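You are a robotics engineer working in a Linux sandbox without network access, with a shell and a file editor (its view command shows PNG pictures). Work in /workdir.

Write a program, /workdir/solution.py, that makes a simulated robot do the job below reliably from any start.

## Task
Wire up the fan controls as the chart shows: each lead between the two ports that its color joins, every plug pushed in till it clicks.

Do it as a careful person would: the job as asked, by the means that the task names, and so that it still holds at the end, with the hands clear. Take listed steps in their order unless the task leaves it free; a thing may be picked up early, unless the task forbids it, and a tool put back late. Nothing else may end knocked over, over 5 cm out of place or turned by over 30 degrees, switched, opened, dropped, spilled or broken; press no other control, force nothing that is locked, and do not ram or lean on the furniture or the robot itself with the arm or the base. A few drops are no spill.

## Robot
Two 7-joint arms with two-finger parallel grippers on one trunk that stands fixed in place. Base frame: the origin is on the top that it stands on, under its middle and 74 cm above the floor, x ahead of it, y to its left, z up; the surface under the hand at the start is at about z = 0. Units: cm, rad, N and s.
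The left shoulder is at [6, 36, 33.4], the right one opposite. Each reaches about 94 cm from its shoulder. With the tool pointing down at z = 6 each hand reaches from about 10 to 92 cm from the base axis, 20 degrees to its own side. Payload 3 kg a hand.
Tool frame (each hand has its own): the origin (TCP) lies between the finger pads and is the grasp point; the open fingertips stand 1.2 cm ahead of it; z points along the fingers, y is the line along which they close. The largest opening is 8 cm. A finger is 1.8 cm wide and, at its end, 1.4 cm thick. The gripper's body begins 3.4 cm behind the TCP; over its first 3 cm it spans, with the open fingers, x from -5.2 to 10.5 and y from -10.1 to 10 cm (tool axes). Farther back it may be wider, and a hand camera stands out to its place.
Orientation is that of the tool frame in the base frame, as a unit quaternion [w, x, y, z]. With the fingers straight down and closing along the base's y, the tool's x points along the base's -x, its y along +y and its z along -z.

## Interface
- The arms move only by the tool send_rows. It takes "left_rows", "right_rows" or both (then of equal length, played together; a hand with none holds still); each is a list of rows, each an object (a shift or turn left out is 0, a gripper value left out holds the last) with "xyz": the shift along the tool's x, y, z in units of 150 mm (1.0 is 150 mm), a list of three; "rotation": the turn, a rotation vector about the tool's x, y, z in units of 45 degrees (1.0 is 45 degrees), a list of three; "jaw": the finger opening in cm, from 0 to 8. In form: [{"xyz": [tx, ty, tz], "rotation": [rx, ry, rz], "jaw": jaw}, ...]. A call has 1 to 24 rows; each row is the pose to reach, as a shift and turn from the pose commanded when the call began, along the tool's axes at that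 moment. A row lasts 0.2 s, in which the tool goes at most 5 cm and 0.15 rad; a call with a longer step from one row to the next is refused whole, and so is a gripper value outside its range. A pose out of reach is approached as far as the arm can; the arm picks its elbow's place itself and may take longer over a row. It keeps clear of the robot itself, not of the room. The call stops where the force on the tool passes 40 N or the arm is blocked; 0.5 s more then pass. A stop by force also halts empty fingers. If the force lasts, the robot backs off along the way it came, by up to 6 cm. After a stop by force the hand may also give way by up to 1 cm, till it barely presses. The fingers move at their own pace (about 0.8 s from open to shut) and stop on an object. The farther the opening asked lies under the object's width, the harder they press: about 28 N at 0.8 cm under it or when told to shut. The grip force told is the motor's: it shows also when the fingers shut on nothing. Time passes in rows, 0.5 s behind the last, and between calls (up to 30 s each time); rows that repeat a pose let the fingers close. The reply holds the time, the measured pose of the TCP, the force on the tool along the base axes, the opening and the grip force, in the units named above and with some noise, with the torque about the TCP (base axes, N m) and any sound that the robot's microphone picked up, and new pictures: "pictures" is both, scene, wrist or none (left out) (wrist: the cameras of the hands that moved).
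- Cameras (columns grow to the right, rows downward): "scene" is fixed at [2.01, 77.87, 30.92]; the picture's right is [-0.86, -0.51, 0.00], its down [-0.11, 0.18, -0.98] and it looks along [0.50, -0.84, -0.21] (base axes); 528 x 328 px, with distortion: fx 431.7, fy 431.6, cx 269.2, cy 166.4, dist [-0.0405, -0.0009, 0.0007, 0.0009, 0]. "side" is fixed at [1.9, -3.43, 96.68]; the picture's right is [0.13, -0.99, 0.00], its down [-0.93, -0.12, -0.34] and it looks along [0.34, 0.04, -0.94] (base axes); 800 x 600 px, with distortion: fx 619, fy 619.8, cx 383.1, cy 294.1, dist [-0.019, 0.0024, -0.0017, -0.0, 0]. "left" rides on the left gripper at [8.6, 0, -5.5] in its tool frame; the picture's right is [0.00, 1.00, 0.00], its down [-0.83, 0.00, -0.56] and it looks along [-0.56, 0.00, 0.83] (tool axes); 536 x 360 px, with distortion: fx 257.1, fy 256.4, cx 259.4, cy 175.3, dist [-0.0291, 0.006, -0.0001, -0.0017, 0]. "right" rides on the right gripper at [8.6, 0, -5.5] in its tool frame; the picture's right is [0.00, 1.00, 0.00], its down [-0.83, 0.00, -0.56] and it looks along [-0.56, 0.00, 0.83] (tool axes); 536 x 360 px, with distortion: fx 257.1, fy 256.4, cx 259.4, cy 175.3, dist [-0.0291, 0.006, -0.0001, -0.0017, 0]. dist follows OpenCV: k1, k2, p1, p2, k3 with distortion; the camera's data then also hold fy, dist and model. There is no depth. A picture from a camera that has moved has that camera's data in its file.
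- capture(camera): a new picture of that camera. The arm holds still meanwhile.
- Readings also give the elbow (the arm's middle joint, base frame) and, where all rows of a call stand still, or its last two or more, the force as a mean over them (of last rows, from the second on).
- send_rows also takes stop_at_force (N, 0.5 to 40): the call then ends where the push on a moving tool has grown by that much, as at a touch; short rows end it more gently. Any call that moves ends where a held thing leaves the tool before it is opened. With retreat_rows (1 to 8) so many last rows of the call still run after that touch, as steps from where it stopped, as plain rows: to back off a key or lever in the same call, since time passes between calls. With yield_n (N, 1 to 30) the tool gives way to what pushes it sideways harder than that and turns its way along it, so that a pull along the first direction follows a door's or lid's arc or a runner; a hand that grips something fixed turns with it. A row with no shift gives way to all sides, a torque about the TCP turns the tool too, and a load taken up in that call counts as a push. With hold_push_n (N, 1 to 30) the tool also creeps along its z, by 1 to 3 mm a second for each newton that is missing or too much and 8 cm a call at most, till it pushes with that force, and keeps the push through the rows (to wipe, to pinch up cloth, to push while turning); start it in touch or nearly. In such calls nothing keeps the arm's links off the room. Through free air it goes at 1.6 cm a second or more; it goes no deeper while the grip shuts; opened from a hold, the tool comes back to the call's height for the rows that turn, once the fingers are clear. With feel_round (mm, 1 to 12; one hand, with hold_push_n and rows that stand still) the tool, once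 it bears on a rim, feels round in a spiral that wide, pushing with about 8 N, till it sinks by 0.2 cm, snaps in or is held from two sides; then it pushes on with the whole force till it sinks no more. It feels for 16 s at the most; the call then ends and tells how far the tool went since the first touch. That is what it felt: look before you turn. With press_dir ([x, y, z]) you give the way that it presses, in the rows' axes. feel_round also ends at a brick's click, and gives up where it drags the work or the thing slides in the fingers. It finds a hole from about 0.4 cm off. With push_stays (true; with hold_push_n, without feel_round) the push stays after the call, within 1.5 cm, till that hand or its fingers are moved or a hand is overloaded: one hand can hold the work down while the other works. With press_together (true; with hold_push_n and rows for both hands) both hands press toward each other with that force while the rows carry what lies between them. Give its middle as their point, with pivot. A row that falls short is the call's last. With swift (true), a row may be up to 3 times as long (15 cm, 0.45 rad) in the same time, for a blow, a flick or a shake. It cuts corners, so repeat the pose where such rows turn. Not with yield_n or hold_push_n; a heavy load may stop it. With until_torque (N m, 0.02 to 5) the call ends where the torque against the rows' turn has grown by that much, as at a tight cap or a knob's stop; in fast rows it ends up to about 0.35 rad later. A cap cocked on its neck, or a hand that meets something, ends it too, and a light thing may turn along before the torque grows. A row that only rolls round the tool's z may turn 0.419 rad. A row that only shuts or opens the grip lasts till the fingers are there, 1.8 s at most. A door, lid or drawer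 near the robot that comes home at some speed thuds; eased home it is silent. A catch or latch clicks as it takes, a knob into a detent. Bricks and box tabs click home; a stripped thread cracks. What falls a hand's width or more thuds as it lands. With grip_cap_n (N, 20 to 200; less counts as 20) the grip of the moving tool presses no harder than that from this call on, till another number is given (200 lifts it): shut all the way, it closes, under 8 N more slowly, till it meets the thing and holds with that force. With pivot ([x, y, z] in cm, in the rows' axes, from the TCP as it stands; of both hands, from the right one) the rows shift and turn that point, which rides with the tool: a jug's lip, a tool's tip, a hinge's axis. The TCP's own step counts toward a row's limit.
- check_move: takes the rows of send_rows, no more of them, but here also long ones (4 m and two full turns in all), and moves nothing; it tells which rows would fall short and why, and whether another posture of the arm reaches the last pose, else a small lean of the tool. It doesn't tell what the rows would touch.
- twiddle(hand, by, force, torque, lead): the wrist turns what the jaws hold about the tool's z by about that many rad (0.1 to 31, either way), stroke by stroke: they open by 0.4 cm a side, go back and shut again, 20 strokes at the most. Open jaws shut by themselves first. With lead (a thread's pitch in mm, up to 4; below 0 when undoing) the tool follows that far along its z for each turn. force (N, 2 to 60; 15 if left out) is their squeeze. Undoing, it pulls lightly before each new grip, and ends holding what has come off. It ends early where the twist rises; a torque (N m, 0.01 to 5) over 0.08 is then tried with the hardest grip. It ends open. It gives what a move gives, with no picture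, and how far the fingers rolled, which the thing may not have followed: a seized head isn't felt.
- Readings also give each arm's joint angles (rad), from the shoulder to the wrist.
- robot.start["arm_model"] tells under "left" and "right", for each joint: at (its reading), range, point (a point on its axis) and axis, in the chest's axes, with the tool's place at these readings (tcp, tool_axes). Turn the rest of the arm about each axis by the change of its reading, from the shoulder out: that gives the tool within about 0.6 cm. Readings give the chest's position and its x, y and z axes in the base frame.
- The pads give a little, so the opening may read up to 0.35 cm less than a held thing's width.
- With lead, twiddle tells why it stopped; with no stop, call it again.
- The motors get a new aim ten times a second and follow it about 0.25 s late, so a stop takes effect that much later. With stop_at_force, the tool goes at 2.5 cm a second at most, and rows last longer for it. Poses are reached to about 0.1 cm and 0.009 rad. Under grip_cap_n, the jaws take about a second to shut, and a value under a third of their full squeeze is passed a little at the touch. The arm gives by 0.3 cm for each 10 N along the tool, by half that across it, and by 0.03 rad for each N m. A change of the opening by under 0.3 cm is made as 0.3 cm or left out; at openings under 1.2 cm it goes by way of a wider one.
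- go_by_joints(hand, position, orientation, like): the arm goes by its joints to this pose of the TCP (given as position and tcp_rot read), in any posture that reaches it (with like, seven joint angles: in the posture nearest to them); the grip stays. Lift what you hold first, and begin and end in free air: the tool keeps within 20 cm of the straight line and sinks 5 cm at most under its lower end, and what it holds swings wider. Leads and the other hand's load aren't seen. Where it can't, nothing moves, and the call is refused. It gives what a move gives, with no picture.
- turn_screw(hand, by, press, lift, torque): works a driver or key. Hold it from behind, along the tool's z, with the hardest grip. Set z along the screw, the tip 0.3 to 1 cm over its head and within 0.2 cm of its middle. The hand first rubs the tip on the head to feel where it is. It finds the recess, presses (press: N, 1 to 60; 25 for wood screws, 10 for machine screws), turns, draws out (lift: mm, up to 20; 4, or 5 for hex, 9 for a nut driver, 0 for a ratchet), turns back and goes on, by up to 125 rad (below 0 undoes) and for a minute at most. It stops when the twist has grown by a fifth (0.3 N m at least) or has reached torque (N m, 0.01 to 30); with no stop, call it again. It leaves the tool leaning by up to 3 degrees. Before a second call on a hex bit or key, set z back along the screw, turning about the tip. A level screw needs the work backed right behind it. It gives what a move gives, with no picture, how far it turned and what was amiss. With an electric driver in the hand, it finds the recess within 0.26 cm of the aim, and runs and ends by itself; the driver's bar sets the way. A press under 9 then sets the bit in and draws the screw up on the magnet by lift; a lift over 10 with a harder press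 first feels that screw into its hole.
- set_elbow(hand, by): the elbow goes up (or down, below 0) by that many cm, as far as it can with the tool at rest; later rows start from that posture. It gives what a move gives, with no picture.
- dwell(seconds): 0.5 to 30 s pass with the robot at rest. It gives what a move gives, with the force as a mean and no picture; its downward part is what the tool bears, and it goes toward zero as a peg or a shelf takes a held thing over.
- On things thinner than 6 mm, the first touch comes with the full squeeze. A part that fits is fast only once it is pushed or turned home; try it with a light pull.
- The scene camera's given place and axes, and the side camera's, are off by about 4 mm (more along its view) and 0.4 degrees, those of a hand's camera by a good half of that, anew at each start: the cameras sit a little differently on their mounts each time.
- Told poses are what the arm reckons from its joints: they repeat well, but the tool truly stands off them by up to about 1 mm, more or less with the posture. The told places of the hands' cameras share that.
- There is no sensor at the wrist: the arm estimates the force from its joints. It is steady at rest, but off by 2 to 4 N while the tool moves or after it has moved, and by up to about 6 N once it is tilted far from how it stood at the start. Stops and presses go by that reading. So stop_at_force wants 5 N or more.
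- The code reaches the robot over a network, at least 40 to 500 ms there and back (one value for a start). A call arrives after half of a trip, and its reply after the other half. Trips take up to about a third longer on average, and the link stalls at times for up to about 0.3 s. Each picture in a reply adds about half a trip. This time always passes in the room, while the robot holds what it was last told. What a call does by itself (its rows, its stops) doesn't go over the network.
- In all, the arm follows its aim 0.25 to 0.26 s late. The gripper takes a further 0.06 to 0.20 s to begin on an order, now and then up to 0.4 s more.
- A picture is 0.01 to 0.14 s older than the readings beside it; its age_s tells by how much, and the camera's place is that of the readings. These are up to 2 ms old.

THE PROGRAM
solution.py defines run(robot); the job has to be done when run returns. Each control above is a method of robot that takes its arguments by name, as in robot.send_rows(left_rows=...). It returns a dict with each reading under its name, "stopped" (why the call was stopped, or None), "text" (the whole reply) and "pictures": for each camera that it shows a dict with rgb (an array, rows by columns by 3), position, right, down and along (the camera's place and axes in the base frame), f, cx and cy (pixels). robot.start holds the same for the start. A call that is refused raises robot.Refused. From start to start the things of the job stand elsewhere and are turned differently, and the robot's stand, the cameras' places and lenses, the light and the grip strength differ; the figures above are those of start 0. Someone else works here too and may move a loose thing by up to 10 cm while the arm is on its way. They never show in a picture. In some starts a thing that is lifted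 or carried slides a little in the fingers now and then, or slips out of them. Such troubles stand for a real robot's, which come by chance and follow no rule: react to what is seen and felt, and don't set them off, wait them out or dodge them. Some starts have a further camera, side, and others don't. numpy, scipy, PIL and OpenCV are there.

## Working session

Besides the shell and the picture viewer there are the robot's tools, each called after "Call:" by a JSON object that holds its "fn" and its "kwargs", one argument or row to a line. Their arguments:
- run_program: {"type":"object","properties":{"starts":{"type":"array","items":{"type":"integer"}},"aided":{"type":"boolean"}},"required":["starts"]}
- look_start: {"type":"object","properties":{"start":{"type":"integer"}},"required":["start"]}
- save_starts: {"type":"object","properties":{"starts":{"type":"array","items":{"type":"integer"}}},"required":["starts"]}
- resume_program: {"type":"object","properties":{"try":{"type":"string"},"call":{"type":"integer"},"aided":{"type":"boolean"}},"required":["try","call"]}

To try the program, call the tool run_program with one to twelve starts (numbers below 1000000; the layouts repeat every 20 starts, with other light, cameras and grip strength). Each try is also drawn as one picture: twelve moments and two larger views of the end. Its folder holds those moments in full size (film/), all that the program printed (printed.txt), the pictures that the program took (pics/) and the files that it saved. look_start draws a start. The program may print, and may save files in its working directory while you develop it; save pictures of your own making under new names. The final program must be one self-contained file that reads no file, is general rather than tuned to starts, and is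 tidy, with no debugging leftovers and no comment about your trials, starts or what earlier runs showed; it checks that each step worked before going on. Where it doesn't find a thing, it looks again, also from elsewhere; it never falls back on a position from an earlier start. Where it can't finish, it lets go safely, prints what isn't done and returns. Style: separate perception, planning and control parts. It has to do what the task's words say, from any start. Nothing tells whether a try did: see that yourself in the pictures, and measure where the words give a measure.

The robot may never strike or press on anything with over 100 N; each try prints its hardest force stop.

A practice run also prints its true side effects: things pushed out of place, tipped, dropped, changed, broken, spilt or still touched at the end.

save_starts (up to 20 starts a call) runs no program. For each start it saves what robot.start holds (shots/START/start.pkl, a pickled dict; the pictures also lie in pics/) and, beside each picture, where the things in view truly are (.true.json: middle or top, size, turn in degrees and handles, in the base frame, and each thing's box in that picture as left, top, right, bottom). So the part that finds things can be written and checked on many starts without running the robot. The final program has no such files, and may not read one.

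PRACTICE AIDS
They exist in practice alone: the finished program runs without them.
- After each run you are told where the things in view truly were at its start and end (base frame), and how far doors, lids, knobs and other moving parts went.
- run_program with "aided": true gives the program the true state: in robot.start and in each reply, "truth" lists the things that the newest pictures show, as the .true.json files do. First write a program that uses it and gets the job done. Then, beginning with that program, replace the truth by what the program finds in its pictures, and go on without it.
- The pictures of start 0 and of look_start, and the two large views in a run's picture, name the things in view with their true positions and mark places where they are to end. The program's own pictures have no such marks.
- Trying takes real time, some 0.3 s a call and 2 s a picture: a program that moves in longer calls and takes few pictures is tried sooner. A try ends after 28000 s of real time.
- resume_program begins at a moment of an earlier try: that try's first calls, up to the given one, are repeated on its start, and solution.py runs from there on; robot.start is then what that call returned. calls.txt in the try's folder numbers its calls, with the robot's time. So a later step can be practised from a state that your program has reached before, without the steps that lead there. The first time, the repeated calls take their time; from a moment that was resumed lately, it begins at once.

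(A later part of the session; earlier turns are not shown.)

Call:
{"fn": "run_program", "kwargs": {
  "starts": [0,1,2,4,8,10,11,13,14,15],
  "aided": true
}}

```text
start 0: the program ran to its end; ended at 1340 s after 557 calls; force stops 0; side effects: none; picture: runs/022_start0/film.png
truly, at the start (base frame, cm): blue lead middle [34.1, 5.0, 0.3]; blue plug middle [35.3, 23.1, 0.6], turned 176.0 degrees; blue plug middle [33.0, -13.2, 0.6], turned -3.0 degrees; green lead middle [38.2, -1.2, 0.3]; green plug middle [37.4, 17.0, 0.6], turned -178.0 degrees; green plug middle [39.0, -19.4, 0.6], turned 3.0 degrees; red lead middle [43.5, 7.7, 0.3]; red plug middle [45.1, 25.8, 0.6], turned 174.0 degrees; red plug middle [42.0, -10.5, 0.6], turned -4.0 degrees; yellow lead middle [44.5, 0.3, 0.3]; yellow plug middle [45.1, 18.4, 0.6], turned 177.0 degrees; yellow plug middle [44.1, -17.9, 0.6], turned -1.0 degrees; black lead middle [53.2, 0.5, 0.4]; black plug middle [48.8, 17.9, 0.6], turned -169.0 degrees; black plug middle [57.7, -16.8, 0.7], turned 1.0 degrees; wiring chart middle [63.4, 10.7, 13.3], turned -92.0 degrees
truly, at the end (base frame, cm): blue lead middle [21.6, 2.4, 12.2]; blue plug middle [26.0, 7.5, 4.8], turned -160.0 degrees; blue plug middle [26.0, -0.5, 4.7], turned -24.0 degrees; green lead middle [32.5, -16.1, 6.5]; green plug middle [38.8, -26.5, 4.7], turned -141.0 degrees; green plug middle [26.0, -10.5, 4.7], turned -16.0 degrees; red lead middle [20.7, 21.9, 10.8]; red plug middle [26.0, 26.5, 4.7], turned 169.0 degrees; red plug middle [25.9, 17.5, 4.8], turned -86.0 degrees; yellow lead middle [20.8, -21.2, 7.0]; yellow plug middle [26.0, -24.5, 4.8], turned -159.0 degrees; yellow plug middle [26.1, -15.5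, 4.7], turned 118.0 degrees; black lead middle [40.2, 17.7, 1.2]; black plug middle [39.5, 31.4, 1.1], turned -84.0 degrees; black plug middle [42.8, 4.7, 1.3], turned 67.0 degrees
[557] Not plugged in: wall FAN, receiver FAN IN
real 1699 s, cpu 137 s

start 1: the program ran to its end; ended at 2041 s after 928 calls; force stops 0; side effects: none; picture: runs/022_start1/film.png
truly, at the start (base frame, cm): blue lead middle [40.0, -6.1, 0.3]; blue plug middle [34.6, 11.1, 0.6], turned -168.0 degrees; blue plug middle [46.2, -23.1, 0.6], turned 18.0 degrees; green lead middle [36.8, 8.8, 0.3]; green plug middle [34.6, 26.9, 0.6], turned -173.0 degrees; green plug middle [39.2, -9.2, 0.7], turned -3.0 degrees; red lead middle [41.2, -0.4, 0.4]; red plug middle [42.5, 17.7, 0.6], turned 176.0 degrees; red plug middle [40.6, -18.6, 0.6], turned -4.0 degrees; yellow lead middle [42.4, 5.7, 0.4]; yellow plug middle [39.9, 23.6, 0.6], turned -178.0 degrees; yellow plug middle [44.9, -12.2, 0.6], turned 4.0 degrees; black lead middle [52.4, -9.7, 0.4]; black plug middle [49.0, 8.1, 0.7], turned 10.0 degrees; black plug middle [55.3, -27.4, 0.6], turned -177.0 degrees; wiring chart middle [62.3, 4.7, 13.3], turned -88.0 degrees
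truly, at the end (base frame, cm): blue lead middle [21.1, 3.1, 11.7]; blue plug middle [26.0, 7.5, 4.7], turned -172.0 degrees; blue plug middle [26.0, -0.5, 4.7], turned -28.0 degrees; green lead middle [29.4, -21.6, 8.9]; green plug middle [38.8, -26.4, 4.7], turned -121.0 degrees; green plug middle [26.0, -10.5, 4.8], turned 114.0 degrees; red lead middle [21.9, 24.0, 12.4]; red plug middle [26.0, 26.5, 4.7], turned -139.0 degrees; red plug middle [26.0, 17.5, 4.7], turned -34.0 degrees; yellow lead middle [21.2, -21.0, 6.3]; yellow plug middle [26.0, -24.5, 4.7], turned -161.0 degrees; yellow plug middle [26.1, -15.5, 4.8], turned 127.0 degrees; black lead middle [53.3, -29.7, 1.5]; black plug middle [44.2, -41.4, 0.7], turned -72.0 degrees; black plug middle [64.6, -22.5, 0.7], turned -97.0 degrees
[928] Not plugged in: wall FAN, receiver FAN IN
real 2304 s, cpu 337 s

start 2: the program ran to its end; ended at 1504 s after 612 calls; force stops 0; side effects: none; picture: runs/022_start2/film.png
truly, at the start (base frame, cm): blue lead middle [34.3, -2.7, 0.3]; blue plug middle [34.7, 15.5, 0.6], turned 178.0 degrees; blue plug middle [34.1, -20.9, 0.6], turned 0.0 degrees; green lead middle [38.8, -4.5, 0.3]; green plug middle [39.3, 13.7, 0.6], turned 178.0 degrees; green plug middle [38.3, -22.7, 0.6], turned -1.0 degrees; red lead middle [42.5, -4.0, 0.3]; red plug middle [42.6, 14.2, 0.6], turned 179.0 degrees; red plug middle [42.6, -22.2, 0.6], turned 1.0 degrees; yellow lead middle [45.0, 2.6, 0.3]; yellow plug middle [45.4, 20.7, 0.6], turned 178.0 degrees; yellow plug middle [44.7, -15.6, 0.6], turned 0.0 degrees; black lead middle [52.1, -6.5, 0.4]; black plug middle [48.4, 11.2, 0.7], turned 12.0 degrees; black plug middle [55.3, -24.2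, 0.6], turned -176.0 degrees; wiring chart middle [63.1, 4.2, 13.3], turned -91.0 degrees
truly, at the end (base frame, cm): blue lead middle [20.6, -2.8, 10.7]; blue plug middle [26.0, 2.5, 4.7], turned -156.0 degrees; blue plug middle [26.0, -5.5, 4.7], turned -30.0 degrees; green lead middle [32.3, -21.1, 6.7]; green plug middle [38.8, -31.5, 4.7], turned -137.0 degrees; green plug middle [26.0, -15.5, 4.8], turned -17.0 degrees; red lead middle [23.9, 15.3, 13.6]; red plug middle [26.1, 12.5, 4.7], turned 53.0 degrees; red plug middle [26.0, 21.5, 4.7], turned 39.0 degrees; yellow lead middle [20.7, -26.2, 6.7]; yellow plug middle [26.0, -29.5, 4.7], turned -147.0 degrees; yellow plug middle [26.0, -20.5, 4.8], turned 100.0 degrees; black lead middle [22.3, -1.3, 11.4]; black plug middle [26.0, 7.5, 4.7], turned -103.0 degrees; black plug middle [26.1, -10.5, 4.7], turned -41.0 degrees
[612] All five leads are plugged in.
real 1933 s, cpu 129 s

start 4: the program ran to its end; ended at 1265 s after 481 calls; force stops 0; side effects: none; picture: runs/022_start4/film.png
truly, at the start (base frame, cm): blue lead middle [33.4, 1.0, 0.3]; blue plug middle [32.6, 19.1, 0.6], turned -178.0 degrees; blue plug middle [34.3, -17.2, 0.6], turned 3.0 degrees; green lead middle [37.4, -0.9, 0.3]; green plug middle [38.0, 17.3, 0.7], turned -175.0 degrees; green plug middle [37.2, -19.0, 0.6], turned -1.0 degrees; red lead middle [38.7, 6.5, 0.3]; red plug middle [36.8, 24.5, 0.6], turned -175.0 degrees; red plug middle [40.9, -11.6, 0.6], turned 7.0 degrees; yellow lead middle [46.5, -8.5, 0.3]; yellow plug middle [46.0, 9.7, 0.6], turned -179.0 degrees; yellow plug middle [47.3, -26.6, 0.6], turned 3.0 degrees; black lead middle [48.5, 6.5, 0.3]; black plug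 middle [48.8, 24.7, 0.6], turned 179.0 degrees; black plug middle [48.3, -11.7, 0.6], turned 0.0 degrees; wiring chart middle [62.9, 6.8, 13.3], turned -93.0 degrees
truly, at the end (base frame, cm): blue lead middle [21.1, 6.6, 10.0]; blue plug middle [26.0, -0.5, 4.8], turned 143.0 degrees; blue plug middle [26.0, 7.5, 4.7], turned 28.0 degrees; green lead middle [32.5, -15.5, 8.1]; green plug middle [26.0, -10.5, 4.7], turned -8.0 degrees; green plug middle [38.8, -26.5, 4.7], turned -150.0 degrees; red lead middle [21.1, 23.4, 11.5]; red plug middle [25.9, 26.5, 4.7], turned -155.0 degrees; red plug middle [26.0, 17.5, 4.7], turned 5.0 degrees; yellow lead middle [20.4, -20.6, 7.9]; yellow plug middle [26.0, -15.5, 4.8], turned -110.0 degrees; yellow plug middle [26.0, -24.5, 4.7], turned 39.0 degrees; black lead middle [22.7, 2.8, 11.7]; black plug middle [26.0, 12.5, 4.7], turned -59.0 degrees; black plug middle [26.0, -5.5, 4.8], turned -151.0 degrees
[481] All five leads are plugged in.
real 1582 s, cpu 145 s

start 8: the program ran to its end; ended at 1103 s after 463 calls; force stops 0; side effects: none; picture: runs/022_start8/film.png
truly, at the start (base frame, cm): blue lead middle [34.9, 3.3, 0.3]; blue plug middle [34.8, 21.5, 0.6], turned 180.0 degrees; blue plug middle [35.1, -14.9, 0.6], turned 1.0 degrees; green lead middle [38.5, 3.8, 0.3]; green plug middle [38.4, 22.0, 0.6], turned 180.0 degrees; green plug middle [38.6, -14.4, 0.6], turned 1.0 degrees; red lead middle [42.5, 1.0, 0.3]; red plug middle [42.6, 19.2, 0.6], turned 179.0 degrees; red plug middle [42.6, -17.2, 0.6], turned 1.0 degrees; yellow lead middle [47.4, -6.2, 0.3]; yellow plug middle [45.8, 11.8, 0.6], turned -175.0 degrees; yellow plug middle [49.3, -24.3, 0.6],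 turned 6.0 degrees; black lead middle [51.6, -5.7, 0.3]; black plug middle [50.2, 12.4, 0.6], turned -176.0 degrees; black plug middle [53.3, -23.8, 0.6], turned 6.0 degrees; wiring chart middle [63.2, 8.8, 13.3], turned -92.0 degrees
truly, at the end (base frame, cm): blue lead middle [20.1, 2.2, 9.8]; blue plug middle [26.0, 7.5, 4.7], turned -159.0 degrees; blue plug middle [26.0, -0.5, 4.7], turned -25.0 degrees; green lead middle [31.7, -16.8, 7.0]; green plug middle [38.8, -26.4, 4.8], turned -103.0 degrees; green plug middle [26.0, -10.5, 4.7], turned -15.0 degrees; red lead middle [21.4, 23.4, 11.6]; red plug middle [26.0, 26.5, 4.7], turned -153.0 degrees; red plug middle [26.0, 17.5, 4.8], turned 0.0 degrees; yellow lead middle [20.6, -21.0, 7.1]; yellow plug middle [26.0, -15.5, 4.7], turned -89.0 degrees; yellow plug middle [26.0, -24.5, 4.7], turned 37.0 degrees; black lead middle [21.8, 4.0, 11.3]; black plug middle [26.0, 12.5, 4.8], turned -149.0 degrees; black plug middle [26.0, -5.5, 4.7], turned 3.0 degrees
[463] All five leads are plugged in.
real 1438 s, cpu 122 s

start 10: the program ran to its end; ended at 1218 s after 488 calls; force stops 0; side effects: none; picture: runs/022_start10/film.png
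truly, at the start (base frame, cm): blue lead middle [32.4, -4.4, 0.3]; blue plug middle [33.2, 13.8, 0.6], turned 177.0 degrees; blue plug middle [31.8, -22.5, 0.6], turned -2.0 degrees; green lead middle [38.6, 0.1, 0.3]; green plug middle [38.1, 18.3, 0.6], turned -179.0 degrees; green plug middle [39.3, -18.1, 0.6], turned 2.0 degrees; red lead middle [42.5, -4.0, 0.3]; red plug middle [42.6, 14.2, 0.6], turned 179.0 degrees; red plug middle [42.6, -22.2, 0.6], turned 1.0 degrees; yellow lead middle [50.1, -15.3, 0.4]; yellow plug middle [45.0, 1.9, 0.6], turned -174.0 degrees; yellow plug middle [54.9, -32.5, 0.6], turned 4.0 degrees; black lead middle [51.5, -5.8, 0.3]; black plug middle [50.8, 12.0, 0.6], turned -164.0 degrees; black plug middle [46.7, -23.0, 0.6], turned -16.0 degrees; wiring chart middle [64.0, -3.8, 13.3], turned -90.0 degrees
truly, at the end (base frame, cm): blue lead middle [21.3, -2.6, 12.1]; blue plug middle [26.0, 2.5, 4.7], turned -158.0 degrees; blue plug middle [25.9, -5.5, 4.8], turned -41.0 degrees; green lead middle [32.7, -20.4, 7.5]; green plug middle [26.0, -15.5, 4.7], turned 170.0 degrees; green plug middle [38.8, -31.5, 4.7], turned 9.0 degrees; red lead middle [21.3, 18.4, 11.6]; red plug middle [26.0, 21.5, 4.7], turned -154.0 degrees; red plug middle [26.0, 12.5, 4.7], turned 4.0 degrees; yellow lead middle [20.9, -26.5, 6.5]; yellow plug middle [26.0, -29.5, 4.7], turned -157.0 degrees; yellow plug middle [25.9, -20.5, 4.8], turned 124.0 degrees; black lead middle [22.3, -1.6, 11.6]; black plug middle [26.0, 7.5, 4.7], turned -162.0 degrees; black plug middle [26.0, -10.5, 4.7], turned -23.0 degrees
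[488] All five leads are plugged in.
real 1477 s, cpu 141 s

start 11: the program ran to its end; ended at 1298 s after 549 calls; force stops 0; side effects: none; picture: runs/022_start11/film.png
truly, at the start (base frame, cm): blue lead middle [34.5, 3.6, 0.3]; blue plug middle [33.4, 21.8, 0.6], turned -177.0 degrees; blue plug middle [35.6, -14.5, 0.6], turned 4.0 degrees; green lead middle [38.0, 5.2, 0.3]; green plug middle [37.5, 23.4, 0.6], turned -179.0 degrees; green plug middle [38.7, -12.9, 0.6], turned 2.0 degrees; red lead middle [42.1, 4.5, 0.3]; red plug middle [41.4, 22.7, 0.6], turned -178.0 degrees; red plug middle [43.0, -13.6, 0.6], turned 3.0 degrees; yellow lead middle [49.4, -3.4, 0.4]; yellow plug middle [45.8, 12.7, 0.6], turned 164.0 degrees; yellow plug middle [60.7, -17.0, 0.8], turned 18.0 degrees; black lead middle [50.6, 3.4, 0.4]; black plug middle [49.2, 21.4, 0.6], turned 15.0 degrees; black plug middle [50.1, -14.8, 0.7], turned -174.0 degrees; wiring chart middle [63.5, 6.6, 13.3], turned -88.0 degrees
truly, at the end (base frame, cm): blue lead middle [21.4, 2.4, 12.1]; blue plug middle [26.0, 7.5, 4.7], turned -157.0 degrees; blue plug middle [26.0, -0.5, 4.7], turned -30.0 degrees; green lead middle [33.3, -15.1, 8.9]; green plug middle [26.0, -10.5, 4.7], turned 166.0 degrees; green plug middle [38.8, -26.5, 4.7], turned 20.0 degrees; red lead middle [21.2, 23.3, 11.6]; red plug middle [26.0, 26.5, 4.7], turned -148.0 degrees; red plug middle [26.0, 17.5, 4.7], turned -5.0 degrees; yellow lead middle [20.6, -19.6, 8.8]; yellow plug middle [26.0, -24.5, 4.7], turned -121.0 degrees; yellow plug middle [25.9, -15.5, 4.7], turned 68.0 degrees; black lead middle [22.5, 3.3, 11.5]; black plug middle [26.0, 12.5, 4.7], turned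 -120.0 degrees; black plug middle [26.0, -5.5, 4.8], turned -64.0 degrees
[549] All five leads are plugged in.
real 1587 s, cpu 116 s

start 13: the program ran to its end; ended at 1108 s after 459 calls; force stops 0; side effects: none; picture: runs/022_start13/film.png
truly, at the start (base frame, cm): blue lead middle [34.3, -3.1, 0.3]; blue plug middle [34.8, 15.1, 0.6], turned 178.0 degrees; blue plug middle [33.9, -21.3, 0.6], turned -1.0 degrees; green lead middle [39.0, 1.7, 0.3]; green plug middle [38.6, 19.8, 0.6], turned -179.0 degrees; green plug middle [39.5, -16.5, 0.6], turned 2.0 degrees; red lead middle [43.8, 2.3, 0.3]; red plug middle [44.2, 20.5, 0.6], turned 176.0 degrees; red plug middle [43.7, -15.9, 0.6], turned 0.0 degrees; yellow lead middle [43.2, -5.2, 0.4]; yellow plug middle [48.2, 12.2, 0.6], turned -25.0 degrees; yellow plug middle [40.7, -23.2, 0.6], turned 175.0 degrees; black lead middle [48.5, -10.1, 0.3]; black plug middle [47.9, 8.1, 0.6], turned -180.0 degrees; black plug middle [49.3, -28.2, 0.6], turned 3.0 degrees; wiring chart middle [63.4, 7.8, 13.3], turned -92.0 degrees
truly, at the end (base frame, cm): blue lead middle [20.8, -2.9, 11.3]; blue plug middle [26.0, 2.5, 4.7], turned -158.0 degrees; blue plug middle [26.0, -5.5, 4.7], turned -97.0 degrees; green lead middle [33.0, -20.6, 7.6]; green plug middle [26.0, -15.5, 4.7], turned 162.0 degrees; green plug middle [38.8, -31.5, 4.7], turned 48.0 degrees; red lead middle [21.3, 16.7, 11.5]; red plug middle [26.0, 21.5, 4.7], turned -171.0 degrees; red plug middle [26.1, 12.5, 4.8], turned -37.0 degrees; yellow lead middle [20.3, -24.9, 9.0]; yellow plug middle [26.0, -20.5, 4.7], turned -135.0 degrees; yellow plug middle [26.0, -29.5, 4.7], turned 53.0 degrees; black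 lead middle [22.7, -0.2, 12.1]; black plug middle [26.0, 7.5, 4.7], turned -144.0 degrees; black plug middle [26.0, -10.5, 4.8], turned -17.0 degrees
[459] All five leads are plugged in.
real 1382 s, cpu 127 s

start 14: the program ran to its end; ended at 1413 s after 540 calls; force stops 0; side effects: none; picture: runs/022_start14/film.png
truly, at the start (base frame, cm): blue lead middle [33.5, 2.7, 0.3]; blue plug middle [34.3, 20.8, 0.6], turned 177.0 degrees; blue plug middle [32.7, -15.5, 0.6], turned -2.0 degrees; green lead middle [37.5, -12.0, 2.0]; green plug middle [22.2, -4.6, 4.0], turned 79.0 degrees; green plug middle [46.2, -26.6, 0.7], turned 15.0 degrees; red lead middle [40.9, 2.8, 0.3]; red plug middle [38.8, 20.8, 0.6], turned 7.0 degrees; red plug middle [41.4, -15.3, 0.7], turned 178.0 degrees; yellow lead middle [46.2, 2.6, 0.3]; yellow plug middle [46.5, 20.8, 0.6], turned 179.0 degrees; yellow plug middle [46.0, -15.6, 0.6], turned -1.0 degrees; black lead middle [49.7, 1.0, 0.3]; black plug middle [49.8, 19.2, 0.6], turned 179.0 degrees; black plug middle [49.8, -17.2, 0.6], turned 1.0 degrees; wiring chart middle [62.7, 7.9, 13.3], turned -88.0 degrees
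truly, at the end (base frame, cm): blue lead middle [20.2, 2.4, 7.4]; blue plug middle [26.0, 7.5, 4.7], turned -159.0 degrees; blue plug middle [26.0, -0.5, 4.7], turned -25.0 degrees; green lead middle [31.9, -16.8, 6.9]; green plug middle [26.0, -10.5, 4.7], turned 152.0 degrees; green plug middle [38.8, -26.5, 4.7], turned 86.0 degrees; red lead middle [21.7, 21.3, 12.2]; red plug middle [26.0, 17.5, 4.8], turned 156.0 degrees; red plug middle [26.0, 26.5, 4.7], turned 24.0 degrees; yellow lead middle [20.7, -21.1, 6.8]; yellow plug middle [26.0, -15.5, 4.7], turned -80.0 degrees; yellow plug middle [26.0, -24.5, 4.7], turned 32.0 degrees; black lead middle [21.6, 4.0, 11.0]; black plug middle [26.0, 12.5, 4.7], turned -116.0 degrees; black plug middle [26.0, -5.5, 4.7], turned -14.0 degrees
[540] All five leads are plugged in.
real 1734 s, cpu 168 s

start 15: the program ran to its end; ended at 1250 s after 519 calls; force stops 0; side effects: none; picture: runs/022_start15/film.png
truly, at the start (base frame, cm): blue lead middle [34.2, 3.4, 0.3]; blue plug middle [32.8, 21.5, 0.6], turned -176.0 degrees; blue plug middle [35.8, -14.7, 0.6], turned 5.0 degrees; green lead middle [38.9, 0.7, 0.3]; green plug middle [38.7, 18.9, 0.6], turned -180.0 degrees; green plug middle [39.3, -17.4, 0.6], turned 2.0 degrees; red lead middle [42.7, 8.4, 0.3]; red plug middle [42.9, 26.5, 0.6], turned 179.0 degrees; red plug middle [42.8, -9.8, 0.6], turned 0.0 degrees; yellow lead middle [49.2, -9.8, 0.3]; yellow plug middle [45.1, 7.9, 0.6], turned -167.0 degrees; yellow plug middle [53.4, -27.5, 0.6], turned 14.0 degrees; black lead middle [50.2, 0.8, 0.3]; black plug middle [50.5, 18.9, 0.6], turned 177.0 degrees; black plug middle [49.2, -17.2, 0.7], turned -19.0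 degrees; wiring chart middle [63.6, 0.7, 13.3], turned -90.0 degrees
truly, at the end (base frame, cm): blue lead middle [20.9, 6.1, 10.5]; blue plug middle [26.0, 7.5, 4.7], turned -170.0 degrees; blue plug middle [26.0, -0.5, 4.7], turned -21.0 degrees; green lead middle [31.8, -16.8, 7.0]; green plug middle [38.8, -26.5, 4.7], turned -101.0 degrees; green plug middle [26.0, -10.5, 4.7], turned -20.0 degrees; red lead middle [21.5, 23.4, 11.7]; red plug middle [26.1, 26.5, 4.8], turned -149.0 degrees; red plug middle [26.0, 17.5, 4.8], turned -5.0 degrees; yellow lead middle [20.8, -21.3, 6.7]; yellow plug middle [26.0, -24.5, 4.7], turned -153.0 degrees; yellow plug middle [26.0, -15.5, 4.7], turned 115.0 degrees; black lead middle [22.3, 2.4, 11.4]; black plug middle [26.0, 12.5, 4.7], turned 22.0 degrees; black plug middle [26.0, -5.5, 4.7], turned 140.0 degrees
[519] All five leads are plugged in.
real 1604 s, cpu 151 s
```

```bash
cd /workdir; python tmp/sum.py 022 0 1 2 4 8 10 11 13 14 15 | cut -c1-1700; grep -h "hauled" runs/022_start*/dbg.txt | cut -c1-200; for s in 0 1 2 4 8 10 11 13 14 15; do grep SURVEY runs/022_start$s/dbg.txt | sed -n '1p;$p' | sed 's/.*chart/chart/; s/views.*//' | paste -sd' '; done
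```

```text
022_start0 |38R blu(35,23,87)>3!|80R blu(46,-5,-13)>4!|116R red(45,26,83)>0!|159L red(44,9,-23)>1!|199R yel(45,18,87)>8!|245R yel(41,-9,34)>7!|283L gre(39,-20,-88)>6!|329R gre(42,8,30)>9!|369R bla(49,18,102)>free M1|446R bla(42,-21,151)>drag M1|478R bla(41,-13,114)>5 stop@495 stop@497 <right arm was held up: stopped in row 3 (r> M1|521 none M1|537 none|553 none
022_start1 |38R yel(40,23,93)>8!|82R yel(44,-10,28)>7!|120R gre(35,27,98)>9!|162R gre(35,-6,80)>6!|199L red(40,-19,-92)>1!|243L red(43,36,14)>0 <plug can't be brought to its port as it is>|260L red(43,36,14)>0!|298L blu(46,-23,-70)>4 <there is no room round plug>|311R blu(35,11,104)>3!|355L blu(41,-10,-28)>4!|394R bla(49,8,100)>free|460R bla(57,-26,-92)>free thud M1 M1|521R bla(48,-38,-176)>push <plug is no longer where it was>|533R bla(48,-38,-177)>drag M1 M1|565R bla(44,-41,-161)>push M1 M1|595R bla(46,-42,-150)>push M1|625R bla(48,-43,-145)>push M1 M1|655R bla(50,-44,-132)>push <plug is no longer where it was> M1 M1|681R bla(50,-44,-134)>drag M1 M1|712R bla(44,-41,-154)>push M1|741R bla(43,-38,-176)>drag M1 M1|774R bla(44,-41,-164)>push M1|804R bla(46,-42,-158)>drag M1 M1|835R bla(44,-39,-179)>push <plug is no longer where it was> M1 M1|861R bla(44,-39,180)>drag M1 M1|892 none|908 none|924 none
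022_start2 |38R blu(35,15,91)>3!|82R blu(47,-10,-22)>4!|118L red(42,-22,-89)>0!|163L red(44,4,-13)>1!|201R yel(45,21,88)>8!|247R yel(41,-14,40)>7!|284L gre(38,-23,-93)>6!|328R gre(42,3,31)>9!|368R bla(48,11,102)>free M1 M1|443R bla(41,-19,114)>free|495R bla(42,-24,101)>2 <plug has turned too far in fingers>|527R bla(41,16,70)>2!|569L bla(41,-7,-46)>5!
022_start4 |38R blu(32,19,94)>4!|81R blu(44,16,21)>3!|118L red(41,-11,-83)>1!|162R red(41,36,13)>0!|203L yel(47,-26,-89)>8!|249R yel(40,-7,44)>7!|287R gre(35,18,97)>push|302R gre(41,17,69)>6!|344R gre(40,7,32)>9!|381R bla(49,25,90)>push|396R bla(40,24,111)>2!|440L bla(41,-5,-24)>5!
022_start8 |38R blu(35,22,91)>3!|80L blu(44,-9,-30)>4!|118L red(43,-17,-89)>1!|161R red(41,35,12)>0!|204L yel(49,-24,-85)>8!|250R yel(41,-9,36)>7!|290L gre(39,-15,-92)>6!|336R gre(42,8,31)>9!|376L bla(53,-24,-81)>5!|421R bla(42,10,24)>2!
022_start10 |38R blu(33,14,89)>3!|81L blu(43,-15,-29)>4!|119L red(43,-22,-89)>1!|162L red(41,30,12)>0 <plug can't be brought to its port as it is>|179R red(41,30,12)>0!|219R yel(45,2,96)>8!|262R yel(41,-14,33)>7!|302R gre(38,18,93)>6!|346R gre(41,2,34)>9!|386R bla(51,12,106)>drag|404R bla(41,12,110)>2!|447R bla(42,-8,-11)>5!
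022_start11 |38R blu(33,22,94)>3!|81R blu(44,-7,-17)>4!|121L red(43,-13,-88)>1!|165R red(41,35,10)>0!|208R bla(50,-15,-83)>push|223R bla(49,21,101)>push|238R bla(43,20,127)>2!|284R bla(42,-3,-8)>5!|322R yel(60,-17,-43)>free|382R yel(44,-15,96)>8!|426R yel(40,-9,35)>7!|464R gre(37,23,92)>6!|508R gre(41,8,13)>9!
022_start13 |38R blu(35,15,90)>3!|83R blu(47,-11,-8)>4!|122L bla(49,-28,-88)>5!|166R bla(44,7,29)>2!|206L yel(41,-23,-93)>8!|252R yel(40,-8,38)>7!|292R gre(38,20,92)>6!|336R gre(41,4,18)>9!|374R red(44,20,87)>0!|418L red(42,6,-23)>1!
022_start14 |38R blu(34,21,89)>3!|82L blu(43,-9,-26)>4!|121L red(42,-15,-92)>0!|164L red(42,9,-26)>1!|202L yel(46,-16,-91)>push|217L yel(42,-15,-98)>8!|261R yel(41,-9,37)>7!|301R gre(19,-4,152)>6!|344R gre(41,8,31)>9!|383R bla(50,-17,-88)>push|398L bla(43,-16,-108)>drag|418L bla(42,-19,-109)>5 <plug can't be brought to its port as it is>|436L bla(42,-19,-109)>drag|454L bla(42,-16,-111)>5!|498R bla(42,11,24)>2!
022_start15 |38L blu(36,-15,-86)>4!|83R blu(44,16,25)>3!|124L red(43,-10,-90)>1!|168R red(41,35,11)>0!|210R yel(45,8,102)>push|225R yel(42,7,119)>8!|269R yel(41,-9,32)>7!|306L gre(39,-18,-90)>6!|350R gre(42,8,30)>9!|391R bla(52,19,86)>drag <fingers came down on something>|405R bla(52,19,87)>drag <fingers came down on something>|419R bla(52,19,87)>drag|436R bla(43,25,88)>2!|480R bla(43,-4,-15)>5!
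[418]    hauled to [ 49.77 -24.65] 1 3 2 2 1 1 1 0 2 2 7 13 8 7 4 4 6 10 4 9 10 10 10 12 13 11 12 16 20 21 18
[446]    hauled to [ 50.05 -26.57] 2 2 0 1 1 1 0 1 0 0 0 1 2 0 3 0 1 1 1 1 1 1 0 1 1 2 1 1 1 2 1 2
[493]    hauled to [ 50.83 -35.5 ] 2 3 2 2 2 2 2 1 8 4 4 5 11 15 10
[368]    hauled to [ 52.12 -33.73] 2 5 3 3 2 1 1 2 3 12 16 22 23 24 25 28 9 0 2 1 1 2 3 1 3 2 2 1
[415]    hauled to [ 49.59 -29.05] 2 1 1 1 2 1 0 1 0 1 3 4 3 3 2 3 3 1 2 7 12 17 16 12 4 9 17 10 12
[481]    hauled to [ 52.13 -37.6 ] 0 7 17 19 22 25 25 26 25 28 30 1 2 1 1 1 2 2 1 2
chart [53.91 11.13] -1.2  chart [41.73 21.47] -5.6 
chart [53.15  4.25] 1.8  chart [52.8  -1.83] 6.0 
chart [53.45  3.76] -0.8  chart [54.39  1.3 ] 4.7 
chart [53.27  7.78] -2.3  chart [53.33  7.31] -1.9 
chart [53.76  9.46] -1.9  chart [53.82  9.62] -1.7 
chart [54.47 -3.66] 0.0  chart [54.47 -3.65] 0.0 
chart [53.88  6.42] 2.8  chart [54.11  5.31] 3.4 
chart [53.76  8.42] -1.4  chart [54.02  8.24] -1.6 
chart [53.09  8.15] 1.9  chart [53.1  8.1] 1.9 
chart [54.2   0.84] -0.3  chart [54.43  0.99] -0.6 
```

```bash
cd /workdir && ls && wc -l src/* && cat build.sh && ls runs | tail -20
```

```text
__pycache__
build.sh
dev
pics
runs
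shots
solution.py
src
start0
tmp
  129 src/00_head.py
  530 src/10_perception.py
  764 src/20_planning.py
  468 src/30_control.py
   92 src/90_debug.py
 1983 total
#!/bin/bash
cd /workdir
if [ "$1" = final ]; then cat src/00_head.py src/10_perception.py src/20_planning.py src/30_control.py > solution.py
else cat src/00_head.py src/10_perception.py src/20_planning.py src/30_control.py src/90_debug.py $2 > solution.py; fi
python -m py_compile solution.py && wc -l solution.py
019_start0
019_start1
019_start11
019_start2
020_start0
020_start11
020_start2
021_start0
021_start11
021_start2
022_start0
022_start1
022_start10
022_start11
022_start13
022_start14
022_start15
022_start2
022_start4
022_start8
```

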